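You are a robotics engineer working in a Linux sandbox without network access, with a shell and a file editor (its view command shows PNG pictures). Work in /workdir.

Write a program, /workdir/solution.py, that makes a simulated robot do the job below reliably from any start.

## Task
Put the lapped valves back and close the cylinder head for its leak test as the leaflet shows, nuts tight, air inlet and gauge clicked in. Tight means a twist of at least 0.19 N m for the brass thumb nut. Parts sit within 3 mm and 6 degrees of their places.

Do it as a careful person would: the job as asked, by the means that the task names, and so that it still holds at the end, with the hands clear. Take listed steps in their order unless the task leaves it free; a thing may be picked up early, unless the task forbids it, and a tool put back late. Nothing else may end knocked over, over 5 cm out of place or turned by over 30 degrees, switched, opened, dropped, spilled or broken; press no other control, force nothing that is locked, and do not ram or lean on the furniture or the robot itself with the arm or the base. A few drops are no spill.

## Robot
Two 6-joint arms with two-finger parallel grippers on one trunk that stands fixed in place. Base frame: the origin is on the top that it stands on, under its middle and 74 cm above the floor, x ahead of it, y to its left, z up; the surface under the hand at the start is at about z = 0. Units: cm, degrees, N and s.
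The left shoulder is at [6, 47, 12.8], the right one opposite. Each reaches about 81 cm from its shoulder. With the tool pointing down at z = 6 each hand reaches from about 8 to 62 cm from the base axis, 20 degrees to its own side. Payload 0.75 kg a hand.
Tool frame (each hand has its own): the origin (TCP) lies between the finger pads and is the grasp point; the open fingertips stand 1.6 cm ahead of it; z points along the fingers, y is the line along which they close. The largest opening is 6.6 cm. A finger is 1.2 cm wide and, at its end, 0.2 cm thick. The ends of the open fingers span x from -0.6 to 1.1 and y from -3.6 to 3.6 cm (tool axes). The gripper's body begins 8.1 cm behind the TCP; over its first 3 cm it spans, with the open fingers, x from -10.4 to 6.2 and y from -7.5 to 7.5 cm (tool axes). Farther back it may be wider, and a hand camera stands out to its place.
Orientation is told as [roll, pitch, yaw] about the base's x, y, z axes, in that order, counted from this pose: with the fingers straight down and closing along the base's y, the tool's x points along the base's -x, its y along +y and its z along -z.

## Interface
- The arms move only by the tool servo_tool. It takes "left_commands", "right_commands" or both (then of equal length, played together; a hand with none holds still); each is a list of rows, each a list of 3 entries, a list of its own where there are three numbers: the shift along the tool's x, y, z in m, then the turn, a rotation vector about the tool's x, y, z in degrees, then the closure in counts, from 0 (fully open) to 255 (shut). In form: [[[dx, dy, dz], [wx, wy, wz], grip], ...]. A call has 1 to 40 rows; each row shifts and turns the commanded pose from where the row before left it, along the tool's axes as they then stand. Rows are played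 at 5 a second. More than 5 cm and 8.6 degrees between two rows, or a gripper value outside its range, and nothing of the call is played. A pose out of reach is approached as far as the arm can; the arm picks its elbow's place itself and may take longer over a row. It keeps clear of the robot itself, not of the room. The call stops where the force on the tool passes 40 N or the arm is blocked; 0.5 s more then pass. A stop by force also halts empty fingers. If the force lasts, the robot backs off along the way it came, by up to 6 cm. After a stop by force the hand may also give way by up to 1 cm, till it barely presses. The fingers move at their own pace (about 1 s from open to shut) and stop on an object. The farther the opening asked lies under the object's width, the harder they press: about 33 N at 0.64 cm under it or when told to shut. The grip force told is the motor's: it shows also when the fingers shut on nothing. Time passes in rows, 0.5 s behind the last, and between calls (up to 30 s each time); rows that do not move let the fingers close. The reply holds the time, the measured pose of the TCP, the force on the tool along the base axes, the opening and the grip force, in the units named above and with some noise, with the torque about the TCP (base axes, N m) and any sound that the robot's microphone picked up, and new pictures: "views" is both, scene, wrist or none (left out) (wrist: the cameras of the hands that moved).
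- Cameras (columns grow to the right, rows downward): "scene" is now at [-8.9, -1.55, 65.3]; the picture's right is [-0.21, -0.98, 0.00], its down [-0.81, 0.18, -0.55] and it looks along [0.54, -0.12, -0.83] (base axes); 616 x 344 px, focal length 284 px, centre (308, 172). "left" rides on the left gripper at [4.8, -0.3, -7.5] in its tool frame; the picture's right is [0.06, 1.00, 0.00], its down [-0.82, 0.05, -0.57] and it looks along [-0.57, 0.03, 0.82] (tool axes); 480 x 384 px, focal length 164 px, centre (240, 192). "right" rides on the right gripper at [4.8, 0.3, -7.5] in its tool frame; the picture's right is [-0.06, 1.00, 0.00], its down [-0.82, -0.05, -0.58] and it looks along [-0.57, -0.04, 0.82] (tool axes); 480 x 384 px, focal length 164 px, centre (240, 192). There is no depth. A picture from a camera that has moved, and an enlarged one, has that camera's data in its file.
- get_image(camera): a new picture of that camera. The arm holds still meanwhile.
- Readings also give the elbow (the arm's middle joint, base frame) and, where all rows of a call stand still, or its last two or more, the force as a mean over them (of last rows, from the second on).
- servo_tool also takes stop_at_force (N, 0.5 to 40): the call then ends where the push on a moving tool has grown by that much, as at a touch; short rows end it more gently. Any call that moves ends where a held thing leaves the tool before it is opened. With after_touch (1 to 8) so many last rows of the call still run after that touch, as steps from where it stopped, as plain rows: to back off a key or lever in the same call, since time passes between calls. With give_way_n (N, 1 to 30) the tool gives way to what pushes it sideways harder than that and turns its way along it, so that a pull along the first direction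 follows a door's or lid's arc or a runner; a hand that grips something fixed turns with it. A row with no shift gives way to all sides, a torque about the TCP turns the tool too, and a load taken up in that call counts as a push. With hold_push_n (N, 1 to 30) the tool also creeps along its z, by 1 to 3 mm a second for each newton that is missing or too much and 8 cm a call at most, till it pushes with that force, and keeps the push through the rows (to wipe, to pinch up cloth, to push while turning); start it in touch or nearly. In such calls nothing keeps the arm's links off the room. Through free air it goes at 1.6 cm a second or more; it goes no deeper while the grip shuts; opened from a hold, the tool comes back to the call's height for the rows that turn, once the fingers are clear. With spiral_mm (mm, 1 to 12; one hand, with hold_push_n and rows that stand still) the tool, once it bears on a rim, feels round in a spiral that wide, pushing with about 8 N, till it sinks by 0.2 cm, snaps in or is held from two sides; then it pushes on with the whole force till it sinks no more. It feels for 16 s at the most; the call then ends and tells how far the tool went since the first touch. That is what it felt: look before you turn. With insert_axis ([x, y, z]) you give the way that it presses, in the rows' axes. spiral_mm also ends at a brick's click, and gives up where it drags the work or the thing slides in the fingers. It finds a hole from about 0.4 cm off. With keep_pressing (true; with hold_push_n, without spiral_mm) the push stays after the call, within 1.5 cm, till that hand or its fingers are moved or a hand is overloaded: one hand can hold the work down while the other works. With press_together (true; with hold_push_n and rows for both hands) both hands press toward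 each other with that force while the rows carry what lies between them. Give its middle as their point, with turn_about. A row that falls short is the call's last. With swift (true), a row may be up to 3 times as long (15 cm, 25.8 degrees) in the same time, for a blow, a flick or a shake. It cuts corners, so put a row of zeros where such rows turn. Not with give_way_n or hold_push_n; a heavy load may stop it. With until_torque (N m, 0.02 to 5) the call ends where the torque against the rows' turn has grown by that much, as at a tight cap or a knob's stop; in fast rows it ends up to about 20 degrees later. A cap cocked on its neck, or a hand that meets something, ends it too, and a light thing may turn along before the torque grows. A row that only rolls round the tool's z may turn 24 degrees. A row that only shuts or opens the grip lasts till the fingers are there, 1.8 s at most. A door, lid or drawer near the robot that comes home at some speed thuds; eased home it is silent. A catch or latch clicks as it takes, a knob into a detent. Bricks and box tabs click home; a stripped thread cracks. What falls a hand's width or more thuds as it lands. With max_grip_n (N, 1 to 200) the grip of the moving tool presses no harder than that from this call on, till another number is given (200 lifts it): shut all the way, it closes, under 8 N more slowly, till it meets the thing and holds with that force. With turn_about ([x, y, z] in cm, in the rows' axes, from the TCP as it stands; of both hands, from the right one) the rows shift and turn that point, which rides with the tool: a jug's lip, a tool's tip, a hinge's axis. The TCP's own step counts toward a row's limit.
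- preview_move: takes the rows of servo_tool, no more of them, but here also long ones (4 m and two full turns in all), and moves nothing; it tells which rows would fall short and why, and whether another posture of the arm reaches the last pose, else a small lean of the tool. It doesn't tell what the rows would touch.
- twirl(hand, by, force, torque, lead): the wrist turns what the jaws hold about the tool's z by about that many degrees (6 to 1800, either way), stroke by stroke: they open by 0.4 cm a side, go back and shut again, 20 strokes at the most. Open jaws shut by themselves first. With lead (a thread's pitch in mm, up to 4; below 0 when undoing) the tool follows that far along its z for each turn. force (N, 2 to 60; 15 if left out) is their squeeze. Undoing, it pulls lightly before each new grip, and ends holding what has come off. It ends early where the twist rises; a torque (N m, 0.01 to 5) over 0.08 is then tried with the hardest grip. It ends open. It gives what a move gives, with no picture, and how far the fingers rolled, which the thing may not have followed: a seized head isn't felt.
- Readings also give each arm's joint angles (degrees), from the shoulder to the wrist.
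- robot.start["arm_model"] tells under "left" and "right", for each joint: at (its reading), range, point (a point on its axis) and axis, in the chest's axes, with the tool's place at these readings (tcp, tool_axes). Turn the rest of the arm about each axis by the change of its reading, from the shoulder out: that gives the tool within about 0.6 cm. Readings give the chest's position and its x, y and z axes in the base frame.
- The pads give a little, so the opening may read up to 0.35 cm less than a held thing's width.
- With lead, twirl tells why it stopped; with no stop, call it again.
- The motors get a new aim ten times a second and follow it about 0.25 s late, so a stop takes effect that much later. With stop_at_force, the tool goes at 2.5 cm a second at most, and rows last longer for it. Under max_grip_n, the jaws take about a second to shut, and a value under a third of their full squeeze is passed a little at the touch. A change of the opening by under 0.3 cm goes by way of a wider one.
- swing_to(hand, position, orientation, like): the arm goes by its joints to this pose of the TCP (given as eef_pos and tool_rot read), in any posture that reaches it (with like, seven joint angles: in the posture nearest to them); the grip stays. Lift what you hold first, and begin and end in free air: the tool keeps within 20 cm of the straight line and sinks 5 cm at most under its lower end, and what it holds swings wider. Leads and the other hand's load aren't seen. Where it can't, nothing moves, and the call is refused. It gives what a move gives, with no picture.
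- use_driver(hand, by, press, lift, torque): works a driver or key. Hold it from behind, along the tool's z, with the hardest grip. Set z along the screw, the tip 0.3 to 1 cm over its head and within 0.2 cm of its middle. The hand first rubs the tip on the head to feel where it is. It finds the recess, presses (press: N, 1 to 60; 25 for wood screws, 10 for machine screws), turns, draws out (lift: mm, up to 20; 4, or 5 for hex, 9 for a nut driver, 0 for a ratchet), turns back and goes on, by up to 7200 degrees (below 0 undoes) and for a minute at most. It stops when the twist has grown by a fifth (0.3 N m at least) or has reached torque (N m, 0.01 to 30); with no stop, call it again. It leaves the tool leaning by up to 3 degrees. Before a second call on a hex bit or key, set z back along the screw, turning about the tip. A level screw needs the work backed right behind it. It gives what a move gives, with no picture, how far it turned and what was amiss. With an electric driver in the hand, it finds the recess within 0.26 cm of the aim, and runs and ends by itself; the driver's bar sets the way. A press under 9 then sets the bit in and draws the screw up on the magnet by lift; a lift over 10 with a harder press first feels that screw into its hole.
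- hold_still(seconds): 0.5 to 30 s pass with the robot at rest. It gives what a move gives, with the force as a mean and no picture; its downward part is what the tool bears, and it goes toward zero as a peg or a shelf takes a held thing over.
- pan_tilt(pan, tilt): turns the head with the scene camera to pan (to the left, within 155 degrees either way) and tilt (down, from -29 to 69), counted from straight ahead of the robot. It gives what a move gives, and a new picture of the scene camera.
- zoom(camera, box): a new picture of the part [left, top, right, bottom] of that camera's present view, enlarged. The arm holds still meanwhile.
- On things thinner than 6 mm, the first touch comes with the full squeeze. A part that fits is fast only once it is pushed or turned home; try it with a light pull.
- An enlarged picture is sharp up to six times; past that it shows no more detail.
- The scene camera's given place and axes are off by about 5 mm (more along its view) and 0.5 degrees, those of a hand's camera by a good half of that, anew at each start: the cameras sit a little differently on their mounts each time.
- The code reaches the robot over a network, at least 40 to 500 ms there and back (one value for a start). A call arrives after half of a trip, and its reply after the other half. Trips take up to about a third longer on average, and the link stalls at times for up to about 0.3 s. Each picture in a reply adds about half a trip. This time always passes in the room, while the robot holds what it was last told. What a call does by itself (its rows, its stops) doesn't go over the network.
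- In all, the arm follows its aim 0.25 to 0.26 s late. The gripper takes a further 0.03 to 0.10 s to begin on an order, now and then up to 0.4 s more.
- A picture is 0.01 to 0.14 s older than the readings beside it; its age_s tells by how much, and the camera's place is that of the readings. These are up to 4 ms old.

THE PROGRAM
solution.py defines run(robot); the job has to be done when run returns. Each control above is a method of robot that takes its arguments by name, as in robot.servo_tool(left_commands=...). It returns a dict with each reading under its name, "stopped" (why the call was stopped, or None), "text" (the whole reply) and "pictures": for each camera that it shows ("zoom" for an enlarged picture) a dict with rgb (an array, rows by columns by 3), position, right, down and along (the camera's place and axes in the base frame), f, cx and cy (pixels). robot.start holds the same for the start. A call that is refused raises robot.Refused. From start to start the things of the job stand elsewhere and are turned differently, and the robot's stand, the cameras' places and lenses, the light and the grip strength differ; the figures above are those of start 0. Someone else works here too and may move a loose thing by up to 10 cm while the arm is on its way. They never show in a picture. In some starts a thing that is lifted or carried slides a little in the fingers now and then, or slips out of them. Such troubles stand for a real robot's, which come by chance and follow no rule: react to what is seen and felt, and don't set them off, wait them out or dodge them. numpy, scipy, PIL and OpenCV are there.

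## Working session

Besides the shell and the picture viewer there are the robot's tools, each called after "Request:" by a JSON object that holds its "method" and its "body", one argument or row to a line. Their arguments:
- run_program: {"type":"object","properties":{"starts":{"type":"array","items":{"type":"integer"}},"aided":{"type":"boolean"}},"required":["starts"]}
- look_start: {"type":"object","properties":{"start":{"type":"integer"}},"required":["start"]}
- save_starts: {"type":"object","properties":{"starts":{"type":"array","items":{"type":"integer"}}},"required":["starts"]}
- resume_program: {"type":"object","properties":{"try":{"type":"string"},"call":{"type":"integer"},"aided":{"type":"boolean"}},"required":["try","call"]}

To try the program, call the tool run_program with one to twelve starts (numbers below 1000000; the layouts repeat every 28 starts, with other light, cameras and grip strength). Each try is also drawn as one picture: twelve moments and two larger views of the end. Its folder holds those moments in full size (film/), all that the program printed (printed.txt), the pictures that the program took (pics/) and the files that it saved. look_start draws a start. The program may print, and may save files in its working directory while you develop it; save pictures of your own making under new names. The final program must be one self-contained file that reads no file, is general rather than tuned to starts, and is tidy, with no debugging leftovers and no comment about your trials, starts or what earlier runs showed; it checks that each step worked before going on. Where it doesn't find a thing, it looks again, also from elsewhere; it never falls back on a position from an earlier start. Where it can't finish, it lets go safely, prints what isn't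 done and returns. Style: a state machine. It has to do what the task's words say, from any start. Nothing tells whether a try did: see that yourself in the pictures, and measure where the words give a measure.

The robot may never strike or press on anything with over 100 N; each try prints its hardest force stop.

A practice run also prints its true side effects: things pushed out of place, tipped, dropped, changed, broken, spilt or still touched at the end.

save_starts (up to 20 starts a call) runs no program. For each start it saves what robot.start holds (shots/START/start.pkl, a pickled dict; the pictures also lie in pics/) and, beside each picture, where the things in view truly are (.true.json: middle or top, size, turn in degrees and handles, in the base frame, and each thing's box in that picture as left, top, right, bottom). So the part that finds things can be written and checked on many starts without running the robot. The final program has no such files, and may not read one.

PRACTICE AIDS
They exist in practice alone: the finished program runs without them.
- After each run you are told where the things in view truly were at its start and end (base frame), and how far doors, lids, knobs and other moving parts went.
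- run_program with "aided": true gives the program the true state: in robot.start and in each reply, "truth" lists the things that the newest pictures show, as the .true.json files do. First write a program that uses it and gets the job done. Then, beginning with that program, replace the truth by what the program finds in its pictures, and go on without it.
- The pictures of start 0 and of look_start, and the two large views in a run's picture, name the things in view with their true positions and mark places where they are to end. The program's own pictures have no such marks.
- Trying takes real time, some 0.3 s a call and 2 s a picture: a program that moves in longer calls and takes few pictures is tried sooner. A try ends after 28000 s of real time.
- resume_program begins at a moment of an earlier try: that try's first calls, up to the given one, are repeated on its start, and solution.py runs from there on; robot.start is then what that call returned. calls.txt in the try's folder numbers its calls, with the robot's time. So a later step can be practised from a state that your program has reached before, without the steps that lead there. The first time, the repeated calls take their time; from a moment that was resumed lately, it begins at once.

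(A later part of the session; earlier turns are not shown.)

View /workdir/v/a.png

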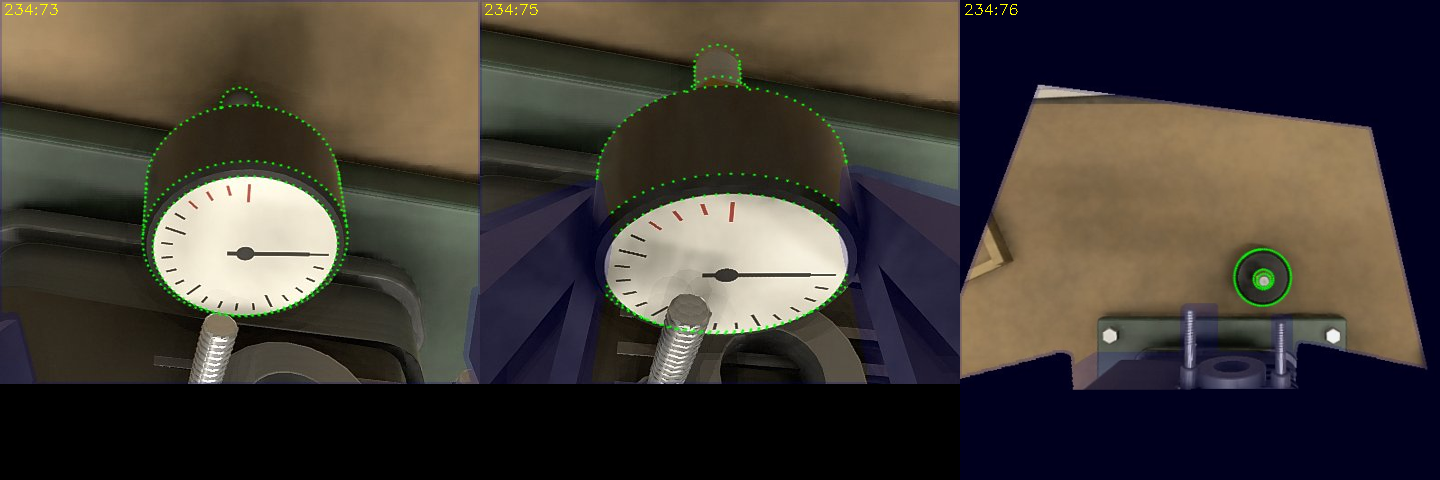

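```bash
cd /workdir; wc -l src/*.py; cat src/55_bench.py; cat dev/u2.py
```

```text
    92 src/10_geometry.py
   255 src/20_arm.py
   192 src/30_edges.py
   170 src/35_shapes.py
    77 src/40_models.py
    49 src/45_gripper.py
   153 src/50_kinds.py
   196 src/55_bench.py
   142 src/60_sight.py
    98 src/65_survey.py
   230 src/70_find.py
   178 src/75_close.py
   190 src/80_plan.py
   427 src/90_job.py
  2449 total
# --------------------------------------------------------------------------------------------
# The bench: what stands where, and ways for the arms between it
# --------------------------------------------------------------------------------------------

WORK_AREA = (-4.0, 61.0, -68.0, 38.0)
LEAFLET_FOOT, LEAFLET_SLOPE, LEAFLET_TOP = 54.6, 0.3, 27.5
UNSEEN_HEIGHT, TALLEST_PART, UNCALIBRATED = 6.5, 5.2, 2.5
ROBOT_FEET = [Thing(ARM_BASES, pose(at * [1, 1, 0])) for at in SHOULDERS.values()] + [Thing(MASTS, pose())]
ROBOT_BODIES = [Thing(SHOULDER_KIND, pose(at * [1, 1, 0])) for at in SHOULDERS.values()] + [Thing(MAST_FEET, pose())]
PARKED = {"right": np.array([-40, -22, 88, 0, 110, 0.0]), "left": np.array([25, -22, 88, 0, 110, 0.0])}


class Bench:
    """All that is known of the bench. Fitted things have their poses in the head's frame.

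    doubt tells for each of a grid of spots how likely an unknown part is to lie there;
    losses are the places round which a part has gone missing;
    daring is how much of the usual clearance is given up for a part that lies in a tight spot.
    """

    def __init__(self):
        self.head, self.daring = None, 0.0
        self.boards, self.loose, self.fitted, self.mistakes, self.losses = [], [], [], [], []
        self.leaflets = np.array(WORK_AREA[2:]), np.full(2, LEAFLET_FOOT)
        x, y = np.meshgrid(np.arange(-4, 58, 2.0), np.arange(-66, 36, 2.0))
        self.spots = np.stack([x, y, np.ones_like(x)], -1)
        self.doubt = np.ones_like(x)

    def fixed(self):
        """The head with all that is on it."""
        return ([Thing(CASTINGS, self.head)] + [Thing(STUDS_KIND, self.head @ pose([x, y, 0])) for x, y in STUDS]
                + [Thing(thing.kind, self.head @ thing.pose) for thing in self.fitted])

    def supports(self):
        """What a part may lie on, besides the bench top."""
        return self.boards + [Thing(BASE_PLATES, self.head)]

    def obstacles(self, without=None, margin=0.0):
        parts = [thing for kind in PARTS for thing in self.candidates(kind) if thing is not without]
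        return Obstacles(self.fixed() + self.supports() + parts, self.leaflets, margin - self.daring)

    def assembly(self):
        return Group([HEAD] + [(thing.kind.shape, thing.pose) for thing in self.fitted if thing.kind not in VALVES],
                     [UNDER_DECK])

    def missing(self, kind):
        return kind.count - sum(thing.kind is kind for thing in self.fitted)

    def candidates(self, kind):
        """The likeliest loose things of a kind, no more than there can be."""
        things = sorted((thing for thing in self.loose if thing.kind is kind), key=lambda thing: -thing.merit)
        return things[:self.missing(kind)]

    def name_valves(self):
        """From afar the valves look alike: the likelier one keeps its name, the other gets the one left."""
        names = [kind for kind in VALVES if self.missing(kind)]
        for thing in sorted((t for t in self.loose if t.kind in VALVES), key=lambda t: -t.merit)[:len(names)]:
            thing.kind = thing.kind if thing.kind in names else names[0]
            names.remove(thing.kind)

    def correct(self, thing, seen):
        """Take over what a close look has found; the scene camera erred alike on the things round about."""
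        shift = (seen.middle - thing.middle) * [1, 1, 0]
        if not thing.near and np.linalg.norm(shift) < 1.2:
            for other in self.loose + self.boards:
                if not other.near and np.linalg.norm(other.middle - thing.middle) < 14:
                    other.move_to(shifted(other.pose, 0.8 * shift))
        thing.kind, thing.merit, thing.near = seen.kind, 0.5 + seen.merit, True
        thing.move_to(seen.pose)
        self.name_valves()

    def place_of(self, seat):
        """A seat's pose in the head's frame; the ports go with the plate as it has come to lie."""
        plates = [thing.pose for thing in self.fitted if thing.kind is PLATES and seat.kind in PLUGS]
        return shifted(plates[0], -EZ * plates[0][2, 3]) @ seat.pose if plates else seat.pose

    def support(self, point):
        """Height of the board under a point, or that of the bench top."""
        column = np.c_[np.tile(point[:2], (70, 1)), np.arange(70) * 0.05]
        return max([0.0] + [column[board.distance(column) < 0.02, 2].max(initial=0) for board in self.supports()])

    def solids(self):
        return [Thing(CASTINGS, self.head)] + ROBOT_BODIES

    def hides(self, points, eye):
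        """Which points the head or the robot hides from an eye."""
        return np.any([solid.kind.shape.blocks(apply(solid.into, points), apply(solid.into, eye)) for solid in self.solids()], 0)

    def possible(self, points):
        """Where a part may be: on this job's stretch of the bench or near a loss, and not inside anything."""
        x, y, z = points.T
        return (((x > 1) & (np.abs(y - self.head[1, 3]) < 39) | self.near_loss(points, 32))
                & (x < np.interp(y, *self.leaflets) + LEAFLET_SLOPE * z)
                & (np.min([solid.distance(points) for solid in self.solids()], 0) > 0))

    def near_loss(self, points, radius=20):
        return np.any([np.linalg.norm((points - at)[..., :2], axis=-1) < radius for at in self.losses], 0)

    def suspect(self, point, radius, weight):
        self.doubt += weight * (np.linalg.norm(self.spots[..., :2] - point[:2], axis=-1) < radius)

    def lose(self, point, radius):
        self.losses.append(point)
        self.suspect(point, radius, 2.0)
        self.suspect(point, 2.5 * radius, 0.3)

    def most_doubtful(self):
        """The middle of the stretch of bench where a look promises most."""
        spots = self.spots.reshape(-1, 3)
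        possible = self.possible(spots)
        doubt = cv2.GaussianBlur(self.doubt * possible.reshape(self.doubt.shape), (0, 0), 2.5, borderType=cv2.BORDER_CONSTANT)
        return spots[np.argmax(doubt.ravel() * possible)] * [1, 1, 0]


class Obstacles:
    """What the arms keep clear of, by an extra margin while an arm is not calibrated."""

    def __init__(self, things, leaflets, margin=0.0):
        self.things, self.leaflets, self.margin = things, leaflets, margin

    def leaflet_distance(self, points):
        x, y, z = points.T
        return corner_distance((np.interp(y, *self.leaflets) + LEAFLET_SLOPE * z - x) * 0.95, z - LEAFLET_TOP)

    def clearance(self, points, pads, floor=0.0):
        """Least distance from padded points to the bench top, the leaflets and the things; 2.5 at most."""
        least = min(2.5, (np.minimum(points[:, 2] - floor, self.leaflet_distance(points)) - pads).min())
        return nearest(points, pads, self.things, least)

    def arm_clearance(self, hand, q, gap, load=None, floor=0.0):
        """Clearance of an arm at these joint angles; load is a thing with its pose in the tool frame."""
        carried = np.zeros((0, 3)) if load is None else apply(load.pose, load.kind.skin)
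        gripper, links = np.vstack([finger_points(gap), carried, HAND_POINTS]), hand.links(q)
        pads = np.r_[np.zeros(len(gripper) - len(HAND_POINTS)), np.full(len(HAND_POINTS), 0.4)]
        free = self.clearance(np.vstack([apply(hand.tool_at(q), gripper), links]),
                              np.r_[pads, np.full(len(links), 3.5)] + self.margin, floor)
        return nearest(apply(forward(hand.side, q), gripper), pads + hand.wariness, ROBOT_FEET, free)


def nearest(points, pads, things, least):
    """Distance from padded points to the nearest of the things, if under least."""
    low, high = points.min(0) - pads.max(), points.max(0) + pads.max()
    for thing in things:
        reach = thing.kind.radius + least
        if np.linalg.norm(np.clip(thing.middle, low, high) - thing.middle) < reach:
            near = np.linalg.norm(points - thing.middle, axis=1) - pads < reach
            least = min(least, (thing.distance(points[near]) - pads[near]).min()) if near.any() else least
    return float(least)


def raised(hand, q, slant):
    """Joint angles on a way up, at first with a slant: straight while that is in reach, then by the shoulder."""
    way = [q]
    for k in range(12):
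        tool = hand.tool_at(way[-1])
        onward = hand.joints_for(shifted(tool, 2 * unit(EZ + slant * (k < 4))))
        if joint_margin(onward) < min(4, joint_margin(q)) or np.abs(onward - way[-1]).max() > 12:
            out = np.linalg.norm((tool[:3, 3] - SHOULDERS[hand.side])[:2])
            onward = way[-1] - np.eye(6)[1] * np.degrees(2.0 / max(out, 20))
        way.append(onward if overhang(onward) > 6 else way[-1])
    return way


def between(a, b, pace=4.0):
    """Joint angles from a to b, the tool going by about pace cm from one to the next."""
    sweep_length = np.abs(b - a) @ [0.8, 0.8, 0.6, 0.35, 0.35, 0.0]
    count = int(max(sweep_length * 0.7 / pace, np.abs(b - a)[3:].sum() / 7.5)) + 1
    return list(np.linspace(a, b, count + 1)[1:])


def route(hand, goal, obstacles, load=None):
    """A way in joint angles that rises, crosses over everything and comes down."""
    gap = hand.gap if load is not None else FULL_GAP

    def free(q, floor):
        return obstacles.arm_clearance(hand, q, gap, load, floor)

    def climb(q):
        back = -hand.tool_at(q)[:3, 2] * [1, 1, 0]
        ways = []
        for slant in [0 * EZ, back, 3 * back] + [0.7 * level(angle) for angle in range(0, 360, 60)]:
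            way = raised(hand, q, slant)
            ways.append((min(free(p, -9) + 0.1 * k for k, p in enumerate(way[1:9])) - 0.3 * np.linalg.norm(slant), way))
            if ways[-1][0] > 0.8:
                break
        way = max(ways, key=lambda entry: entry[0])[1]
        return way, next((k for k, p in enumerate(way) if free(p, UNSEEN_HEIGHT) > 1.2), len(way) - 1)

    (up, first), (down, last) = climb(hand.q), climb(goal)
    for more in (0, 1, 2, 4, 6, 9, 12):
        a, b = min(first + more, len(up) - 1), min(last + more, len(down) - 1)
        if all(free(q, UNSEEN_HEIGHT - 1) > 1.0 for q in between(up[a], down[b], 2.5)):
            return up[1:a + 1] + between(up[a], down[b]) + down[:b][::-1]
    a, b = min(first + 3, len(up) - 1), min(last + 3, len(down) - 1)
    stops = [up[a]] + [np.r_[q[0], -25, 85, 0, 100, q[5]] for q in (hand.q, goal)] + [down[b]]
    return up[1:a + 1] + [q for start, end in zip(stops, stops[1:]) for q in between(start, end)] + down[:b][::-1]
from recl import *
rec=load_rec('045_start234')
r=[r for r in rec if r['fn']=='see_load' and r['n']==75][0]
hand,load,hold=args_of(r); see_load(hand,load,hold)
c=[x for x in rec if x['fn']=='choose' and x['n']<=75][-1]
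bench=des(c['args'])[0]; bench.loose=[t for t in bench.loose if t.kind is not GAUGES]
ob=bench.obstacles(); print('head',bench.head[:3,3],'tool',hand.tool[:3,3],hand.tool[:3,2],'load',apply(hand.tool,load.middle))
back=-hand.tool[:3,2]*[1,1,0]
for slant in [0*EZ,back,3*back]+[k*level(a) for k in (0.7,3) for a in range(0,360,60)]:
    way=raised(hand,hand.q,slant)
    print(slant[:2],np.array([ob.arm_clearance(hand,p,hand.gap,load,-9) for p in way[:9]]))
```

```bash
cd /workdir; cat src/90_job.py
```

```text
# --------------------------------------------------------------------------------------------
# The job, as a state machine
# --------------------------------------------------------------------------------------------

SURVEY_ANGLES = [(-18, 54), (-34, 50), (0, 50)]
MOST_STEPS, MOST_TROUBLES = 160, 10
OFFSETS = [(0, 0), (0, 0), (0.11, 0), (-0.11, 0), (0, 0.11), (0, -0.11)]
STROKE_END, NUT_OPEN, NUT_SOFT, NUT_FINGERTIPS = 160, 3.0, 2.0, 2.3
SEATED_TWIST, TIGHT_TWISTS = 0.15, (0.32, 0.27, 0.27, 0.25, 0.24, 0.23)

State = enum.Enum("State", "SURVEY CALIBRATE CHOOSE SEARCH APPROACH GRASP CARRY SET_DOWN INSERT SCREW TIGHTEN "
                           "GO_ROUND CLICK RELEASE VERIFY RECOVER FINISH END")


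class Job:
    """Each state is a method that does one step, checks it, and returns the next state."""

    def __init__(self, robot):
        self.robot, self.bench, self.dice = robot, Bench(), np.random.default_rng(1)
        self.hands = [Hand(robot, "right"), Hand(robot, "left")]
        self.hand, self.todo = self.hands[0], list(STEPS)
        self.plan = self.load = self.target = self.release_height = None
        self.steps = self.rounds = self.troubles = self.misses = self.strokes = self.twist = 0
        self.on_stud = self.at_seat = False

    def run(self):
        state = State.SURVEY
        while state is not State.END:
            self.steps += 1
            if state is not State.FINISH and (self.steps > MOST_STEPS or self.troubles > MOST_TROUBLES):
                state = State.FINISH
            try:
                state = getattr(self, state.name.lower())()
            except Exception as trouble:
                print(f"{state.name.lower()}: {trouble}")
                self.troubles += 1
                self.hand.wariness += 0.15 * ("out of reach" in str(trouble))
                state = State.END if state is State.FINISH else State.SURVEY if self.bench.head is None else State.RECOVER
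        left = [seat.name for seat in SEATS if seat in self.todo]
        print("Not done: " + ", ".join(left) if left else "All parts are fitted.")

    # ---- Helpers

    def go(self, q):
        margin = UNCALIBRATED * (self.hand.white is None)
        self.hand.follow(route(self.hand, q, self.bench.obstacles(margin=margin), self.load))

    def park(self):
        self.hand.grip = 0
        if np.abs(self.hand.q - PARKED[self.hand.side]).max() > 5:
            self.go(PARKED[self.hand.side])

    def use(self, hand):
        if hand is not self.hand:
            self.park()
            self.hand = hand

    def holding(self):
        return self.load is not None and self.hand.gap > 0.5 * self.plan.hold.width - 0.05

    def check_load(self):
        if not self.holding():
            raise Interrupted(f"the {self.load.kind.name} has left the fingers")

    def height(self):
        """How far the load's foot is above its place."""
        return apply(self.hand.tool, self.load.pose[:3, 3])[2] - self.target[2, 3]

    def off_centre(self):
        """How far the load's foot is to one side of its place."""
        return np.linalg.norm((apply(self.hand.tool, self.load.pose[:3, 3]) - self.target[:3, 3])[:2])

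    def clicked(self):
        return self.at_seat and self.load.kind in PLUGS and any(sound in self.hand.heard for sound in ("snap", "click"))

    def tool_for(self, offset):
        """The tool pose that has the load this far off its place; a round one keeps its spin."""
        place, now = shifted(self.target, offset), self.hand.tool @ self.load.pose
        if self.load.kind.round:
            place = pose(place[:3, 3], turn_between(now[:3, 2], place[:3, 2]) @ now[:3, :3])
        return place @ self.load.into

    def lower_to(self, height, offset=(0, 0)):
        self.hand.line(self.tool_for([*offset, height]), 0.5, learn=False)

    def going_round(self):
        """Whether all nuts are on and one of them is next."""
        return self.todo[0].kind is NUTS and not self.bench.missing(NUTS)

    def tick_off(self):
        self.todo.remove(self.plan.seat)
        self.steps = self.rounds = self.troubles = 0

    def forget(self, thing):
        """The thing is not where it was taken to be: look round there next."""
        self.bench.loose.remove(thing)
        self.bench.mistakes.append(thing)
        if thing.merit > 0.45:
            self.bench.lose(thing.middle, 12)
        else:
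            self.bench.suspect(thing.middle, 8, 0.3)
        return State.SEARCH

    # ---- Finding out where things are

    def survey(self):
        for hand in self.hands:
            hand.follow(between(hand.q, PARKED[hand.side], 6))
        found = any(survey_scene(self.robot, self.bench, pan, tilt) for pan, tilt in SURVEY_ANGLES)
        return State.CALIBRATE if found else State.FINISH

    def calibrate(self):
        calibration, first = Calibration(self.hand, self.bench), self.hand is self.hands[0]
        if calibration.run() or calibration.run():
            return State.SEARCH if first else State.CHOOSE
        if first:
            return State.FINISH
        self.hands.remove(self.hand)
        return State.CHOOSE

    def search(self):
        self.use(self.hands[0])
        look_over(self.hand, self.bench, self.bench.most_doubtful(), self.dice)
        return State.CHOOSE

    def choose(self):
        """Pick the part for the next seat, the hand for it and the hold."""
        self.rounds += 1
        if not self.todo:
            return State.FINISH
        if self.hands[0].white is None:
            return State.CALIBRATE
        if self.going_round():
            return State.GO_ROUND
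        seats = self.todo[:1] + [seat for seat in self.todo[1:] if seat.kind in VALVES]
        known = [(thing, seat) for seat in seats for thing in self.bench.candidates(seat.kind)]
        options = [(thing, seat) for thing, seat in known
                   if thing.merit > (0.28 if self.rounds > 6 else 0.36 if thing.near or self.rounds > 3 else 0.44)]
        plans = [direct_plan(self.hands, thing, seat, self.bench.head, self.bench.obstacles(thing), 2 * DETOUR)
                 for thing, seat in options]
        self.plan = cheapest(plans) or cheapest(plan_for(self.hands, thing, seat, self.bench) for thing, seat in options)
        self.plan = self.plan or cheapest(clearing_plan(self.hands, thing, self.bench) for thing, _ in options
                                          if thing.near and thing.merit > 0.42)
        if self.plan is None:
            if any(thing.near for thing, _ in options):
                self.bench.daring = min(self.bench.daring + 0.15, 0.3)
            for thing, _ in known:
                thing.merit *= 0.9
                self.bench.suspect(thing.middle, 6, 3 * (self.rounds % 3 == 1))
            return State.SEARCH
        self.use(self.plan.hand)
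        return State.APPROACH if self.hand.white is not None else State.CALIBRATE

    # ---- Taking a part

    def approach(self):
        """Bring the open fingers round the part, looking at it twice on the way."""
        hand, bench, thing, hold = self.hand, self.bench, self.plan.thing, self.plan.hold
        hand.grip = 0
        self.go(hand.joints_for(backed(thing.pose @ hold.tool, LOOK_BACK)))
        view, seen = see_part(hand, bench, thing)
        if seen is None:
            return self.forget(thing)
        planned = take_cost(hand, thing, hold, bench.obstacles(thing))
        as_expected = seen.kind is thing.kind and angle_between(seen.pose[:3, 2], thing.pose[:3, 2]) < 12
        bench.correct(thing, seen)
        if not as_expected or take_cost(hand, thing, hold, bench.obstacles(thing)) > planned + 2:
            return State.CHOOSE
        hand.grip = counts(open_gap(hold.width))
        jutting = FINGER_END - apply(inverse(hold.tool), thing.kind.corners)[:, 2].min()
        hand.reach(backed(thing.pose @ hold.tool, np.clip(jutting + 0.8, 2.0, 3.2)), 0.3)
        if not see_part_again(hand, bench, thing, view):
            hand.line(backed(hand.tool, 3))
            return self.forget(thing)
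        hand.reach(thing.pose @ hold.tool, 0.3, 1.2)
        if difference(hand.tool, thing.pose @ hold.tool)[2] > 0.4 * hold.depth:
            hand.line(thing.pose @ hold.tool)
        return State.GRASP

    def grasp(self):
        hand, thing, hold = self.hand, self.plan.thing, self.plan.hold
        hand.set_gap(0)
        for seat in self.todo:
            if thing.kind in VALVES and seat.kind in VALVES and abs(hand.gap + 0.15 - seat.kind.grips[0][2]) < 0.12:
                self.plan.seat = seat if self.plan.seat in SEATS else self.plan.seat
                thing.kind, hold.width = seat.kind, seat.kind.grips[0][2]
        if not -min(0.42, 0.6 * hold.width) < hand.gap - hold.width < 0.15:
            hand.set_gap(open_gap(hold.width))
            hand.line(backed(hand.tool, 4))
            thing.fumbles += 1
            return State.CHOOSE if thing.fumbles < 3 else self.forget(thing)
        inside = inverse(hand.tool) @ thing.pose
        self.load = Thing(thing.kind, shifted(inside, -EY * apply(inside, hold.centre)[1]))
        self.bench.loose.remove(thing)
        self.misses, self.bench.daring = 0, 0.0
        on_head = thing.middle[2] > TALLEST_PART
        hand.line(shifted(hand.tool, 4.5 * EZ) if on_head else lifted(hand.tool), 1.2, learn=False)
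        self.check_load()
        see_load(hand, self.load, hold)
        return State.CARRY

    def carry(self):
        """Bring the part over its seat, and measure both."""
        hand, bench, load, plan = self.hand, self.bench, self.load, self.plan
        place, self.at_seat = bench.head @ plan.seat.pose, False
        cost, spin, self.release_height = best_fitting(hand, plan.seat, load.into, plan.hold.width, bench.head,
                                                       bench.obstacles())
        if plan.seat in SEATS and (cost > BARRED + 4 or self.misses >= len(OFFSETS)):
            plan.seat = way_station(bench, hand, load, plan.hold.width)
            return State.CARRY
        tool = place @ flat(0, 0, 0, spin) @ load.into
        tool = shifted(tool, EZ * plan.seat.look)
        aside = 8 * tool[:3, 1] + 0.5 * EZ if plan.seat.kind is PLATES and plan.seat in SEATS else 0 * EZ
        aside = max((aside, aside * [-1, -1, 1]), key=lambda shift: min(joint_margin(hand.joints_for(shifted(tool, shift))), 12))
        self.go(hand.joints_for(shifted(tool, aside)))
        self.check_load()
        see_load(hand, load, plan.hold)
        if plan.seat not in SEATS:
            self.target = place
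            return State.SET_DOWN
        _, head = see_head(hand, bench, Thing(load.kind, hand.tool @ load.pose))
        self.target = head @ bench.place_of(plan.seat)
        if aside.any():
            hand.line(tool)
        return State.INSERT

    def set_down(self):
        """Put the part on the bench, to take it again with a better hold."""
        hand, load = self.hand, self.load
        self.lower_to(-0.15)
        hand.set_gap(open_gap(self.plan.hold.width))
        self.bench.loose.append(Thing(load.kind, shifted(hand.tool @ load.pose, -EZ * self.height()), 0.9, True))
        self.load = None
        hand.line(backed(hand.tool, 4), 1.5)
        return State.CHOOSE

    # ---- Fitting it

    def insert(self):
        """Line the part up and feel whether it goes in; if not, lift it and try a little to one side."""
        hand, load, seat = self.hand, self.load, self.plan.seat
        foot, offset = load.pose[:3, 3], OFFSETS[self.misses]
        self.at_seat, hand.heard = True, ""
        hand.reach(self.tool_for([*offset, seat.hover]), 0.35, 1.2)
        hand.trim(foot, self.target[:3, 3] + [*offset, seat.entry], 0.09 if load.kind in VALVES else 0.045)
        self.check_load()
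        for push in (self.height() - seat.entry + 0.6, 0.4):
            hand.sink(foot, push)
            if self.off_centre() > 0.45:
                break
            if self.height() < seat.entry - (0.22 if load.kind is NUTS else 0.35):
                return State.SCREW if load.kind is NUTS else State.CLICK if load.kind in PLUGS else State.RELEASE
        return self.miss()

    def miss(self):
        self.misses += 1
        self.hand.line(self.tool_for([0, 0, self.plan.seat.look]), 1.0, learn=False)
        return State.CARRY

    def screw(self):
        """Run the nut down in strokes of the wrist, with a grip so soft that it slips at the seat."""
        hand = self.hand
        if not self.on_stud:
            self.on_stud, self.load, self.strokes, self.misses = True, None, 0, 0
            hand.roll(min(STROKE_END - hand.q[5], 200), 0)
        while self.strokes < 10:
            self.regrip_nut()
            self.strokes += 1
            try:
                hand.roll(STROKE_END - hand.command[5], NUT_SOFT, until_torque=SEATED_TWIST)
            except Interrupted as stop:
                if "torque" not in str(stop):
                    raise
                return State.TIGHTEN
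            if hand.gap < NUT_SOFT + 0.1:
                self.on_stud = False
                return State.RELEASE
            if hand.twist > SEATED_TWIST + 0.05:
                return State.TIGHTEN
        return State.TIGHTEN

    def over_nut(self):
        """The tool pose that has the fingers round the nut, with the wrist rolled as it is."""
        rotation = self.hand.tool[:3, :3]
        return pose(self.target[:3, 3] + EZ * (NUT_FINGERTIPS + FINGER_END), turn_between(rotation[:, 2], -EZ) @ rotation)

    def off_nut(self):
        return np.linalg.norm(difference(self.hand.tool, self.over_nut())[:2])

    def regrip_nut(self):
        """Let the nut go, wind the wrist back and centre it over the stud; if it has strayed, from above."""
        hand, strayed = self.hand, self.off_nut() > 0.4
        if strayed:
            hand.set_gap(max(NUT_OPEN, hand.gap))
            hand.line(shifted(hand.tool, EZ * (difference(hand.tool, self.over_nut())[2] + 2.5)), 1.2, learn=False)
        hand.roll(-STROKE_END - hand.command[5], NUT_OPEN, learn=True)
        if strayed:
            hand.reach(shifted(self.over_nut(), 2.5 * EZ), 0.2)
        error = difference(hand.tool, self.over_nut())
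        if np.linalg.norm(error[:2]) > 0.13 or abs(error[2]) > 0.2 or np.linalg.norm(error[3:]) > 1.5:
            hand.line(self.over_nut())

    def tighten(self):
        """Turn on in small steps with the hardest grip till the twist is enough; a weak hand aims lower each time.

        Where the pads slip over the knurl the twist rises and falls, so its peak is what counts.
        """
        hand, peak = self.hand, 0.0
        if hand.q[5] > STROKE_END - 42 or self.misses or self.off_nut() > 0.35:
            self.regrip_nut()
        for _ in range(12):
            hand.roll(3.5, 0)
            if hand.gap < NUT_SOFT + 0.1 or self.off_nut() > 0.45:
                break
            peak = max(peak, hand.twist)
            if hand.twist > max(self.twist, TIGHT_TWISTS[-1]) + 0.01:
                again = [self.robot.hold_still(seconds=0.5)[hand.side + "_torque"][2] for _ in range(3)]
                self.twist = max(self.twist, np.mean(again + [hand.twist]))
            if self.twist > TIGHT_TWISTS[0]:
                break
        self.misses += 1
        if self.twist > TIGHT_TWISTS[min(self.misses, len(TIGHT_TWISTS) - 1)]:
            self.on_stud = False
            return State.RELEASE
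        self.strokes = min(self.strokes, 8)
        return State.FINISH if self.misses > 9 else State.TIGHTEN if peak > SEATED_TWIST + 0.05 else State.SCREW

    def go_round(self):
        """Tightening one nut eases the others, so take hold of each in turn again."""
        self.use(self.hands[0])
        hand, self.plan.seat = self.hand, self.todo[0]
        self.target, hand.grip = self.bench.head @ self.plan.seat.pose, counts(NUT_OPEN + 0.6)
        self.go(np.r_[hand.joints_for(shifted(self.over_nut(), 3 * EZ))[:5], min(hand.q[5], 100)])
        hand.reach(shifted(self.over_nut(), 1.6 * EZ), 0.2)
        hand.reach(self.over_nut(), 0.2)
        self.on_stud, self.strokes, self.twist = True, 8, 0
        return State.TIGHTEN

    def click(self):
        """Push the part home till its catch is heard."""
        for height in (0.2, -0.3, -0.6, -0.9, -1.2):
            self.lower_to(height)
            if self.clicked():
                return State.RELEASE
        return self.miss()

    def release(self):
        hand = self.hand
        if self.load is not None and self.load.kind not in PLUGS:
            self.lower_to(self.release_height - 0.15 * (self.load.kind is PLATES))
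            if self.height() > self.release_height + 0.45:
                self.lower_to(self.release_height - 0.3)
            if self.height() > self.release_height + 0.45 or self.off_centre() > 0.45:
                return self.miss()
        self.load, self.misses = None, 0
        hand.set_gap(min(self.plan.hold.width + 0.7, FULL_GAP))
        hand.line(shifted(backed(hand.tool, 2.5), EZ * 1.5), 1.5, learn=False)
        if not self.going_round():
            return State.VERIFY
        if self.twist > TIGHT_TWISTS[-1]:
            self.tick_off()
        return State.CHOOSE

    def verify(self):
        """Look whether the part sits in its place; before giving it up, look from other sides."""
        hand, bench, seat = self.hand, self.bench, self.plan.seat
        place, kind = bench.place_of(seat), seat.kind
        if self.misses or kind is DOWELS:
            step_aside(hand, bench, 70 * (0, 1, -1)[self.misses % 3])
        placed, share = see_fitted(hand, bench, kind, place, seat.entry + 0.4)
        highest = apply(placed, [(x, y, 0) for x, y in ([(0, 0)] if kind.round else STUDS)])[:, 2].max()
        seen, seated = share > seat.evidence, highest - place[2, 3] < (1.4 if kind is SEALS else 0.3)
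        if not (seen and seated) and self.misses < 2:
            self.misses += 1
            return State.VERIFY
        tight, self.misses, self.twist = self.twist > TIGHT_TWISTS[-1], 0, 0
        if seen and kind is NUTS and not (seated and tight):
            self.on_stud, self.strokes = True, 0
            return State.SCREW
        self.at_seat = False
        if not seen:
            bench.lose(bench.head[:3, 3], 18)
        elif not seated:
            bench.loose.append(Thing(kind, bench.head @ placed, 1.5, True))
        else:
            bench.fitted.append(Thing(kind, place if kind.round else flat(*placed[:2, 3], place[2, 3], heading(placed[:, 0]))))
            bench.name_valves()
            self.tick_off()
            print(f"Fitted: {seat.name}")
        return State.CHOOSE

    # ---- Trouble, and the end

    def recover(self):
        """Get clear after a move that was stopped, and go on from what the hand then holds."""
        hand = self.hand
        hand.note(self.robot.hold_still(seconds=0.5), False)
        if self.on_stud:
            return State.SCREW
        if self.holding() and self.clicked():
            return State.RELEASE
        if self.holding():
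            self.misses += 1
            hand.line(shifted(hand.tool, 1.5 * EZ), learn=False)
            return State.CARRY
        if self.load is not None and not self.at_seat:
            self.bench.lose(hand.tool[:3, 3], 11)
        self.load, self.misses = None, 0
        hand.set_gap(open_gap(max(hand.gap, 0)))
        hand.line(lifted(hand.tool), learn=False)
        return State.VERIFY if self.at_seat else State.CHOOSE

    def finish(self):
        """Lay down whatever is still held, and take the hands clear."""
        if self.holding():
            self.plan.seat = way_station(self.bench, self.hand, self.load, self.plan.hold.width)
            self.carry()
            self.set_down()
        if self.bench.head is not None:
            self.load = None
            self.hand.set_gap(open_gap(max(self.hand.gap, 0)))
            self.park()
        return State.END


def run(robot):
    Job(robot).run()
```

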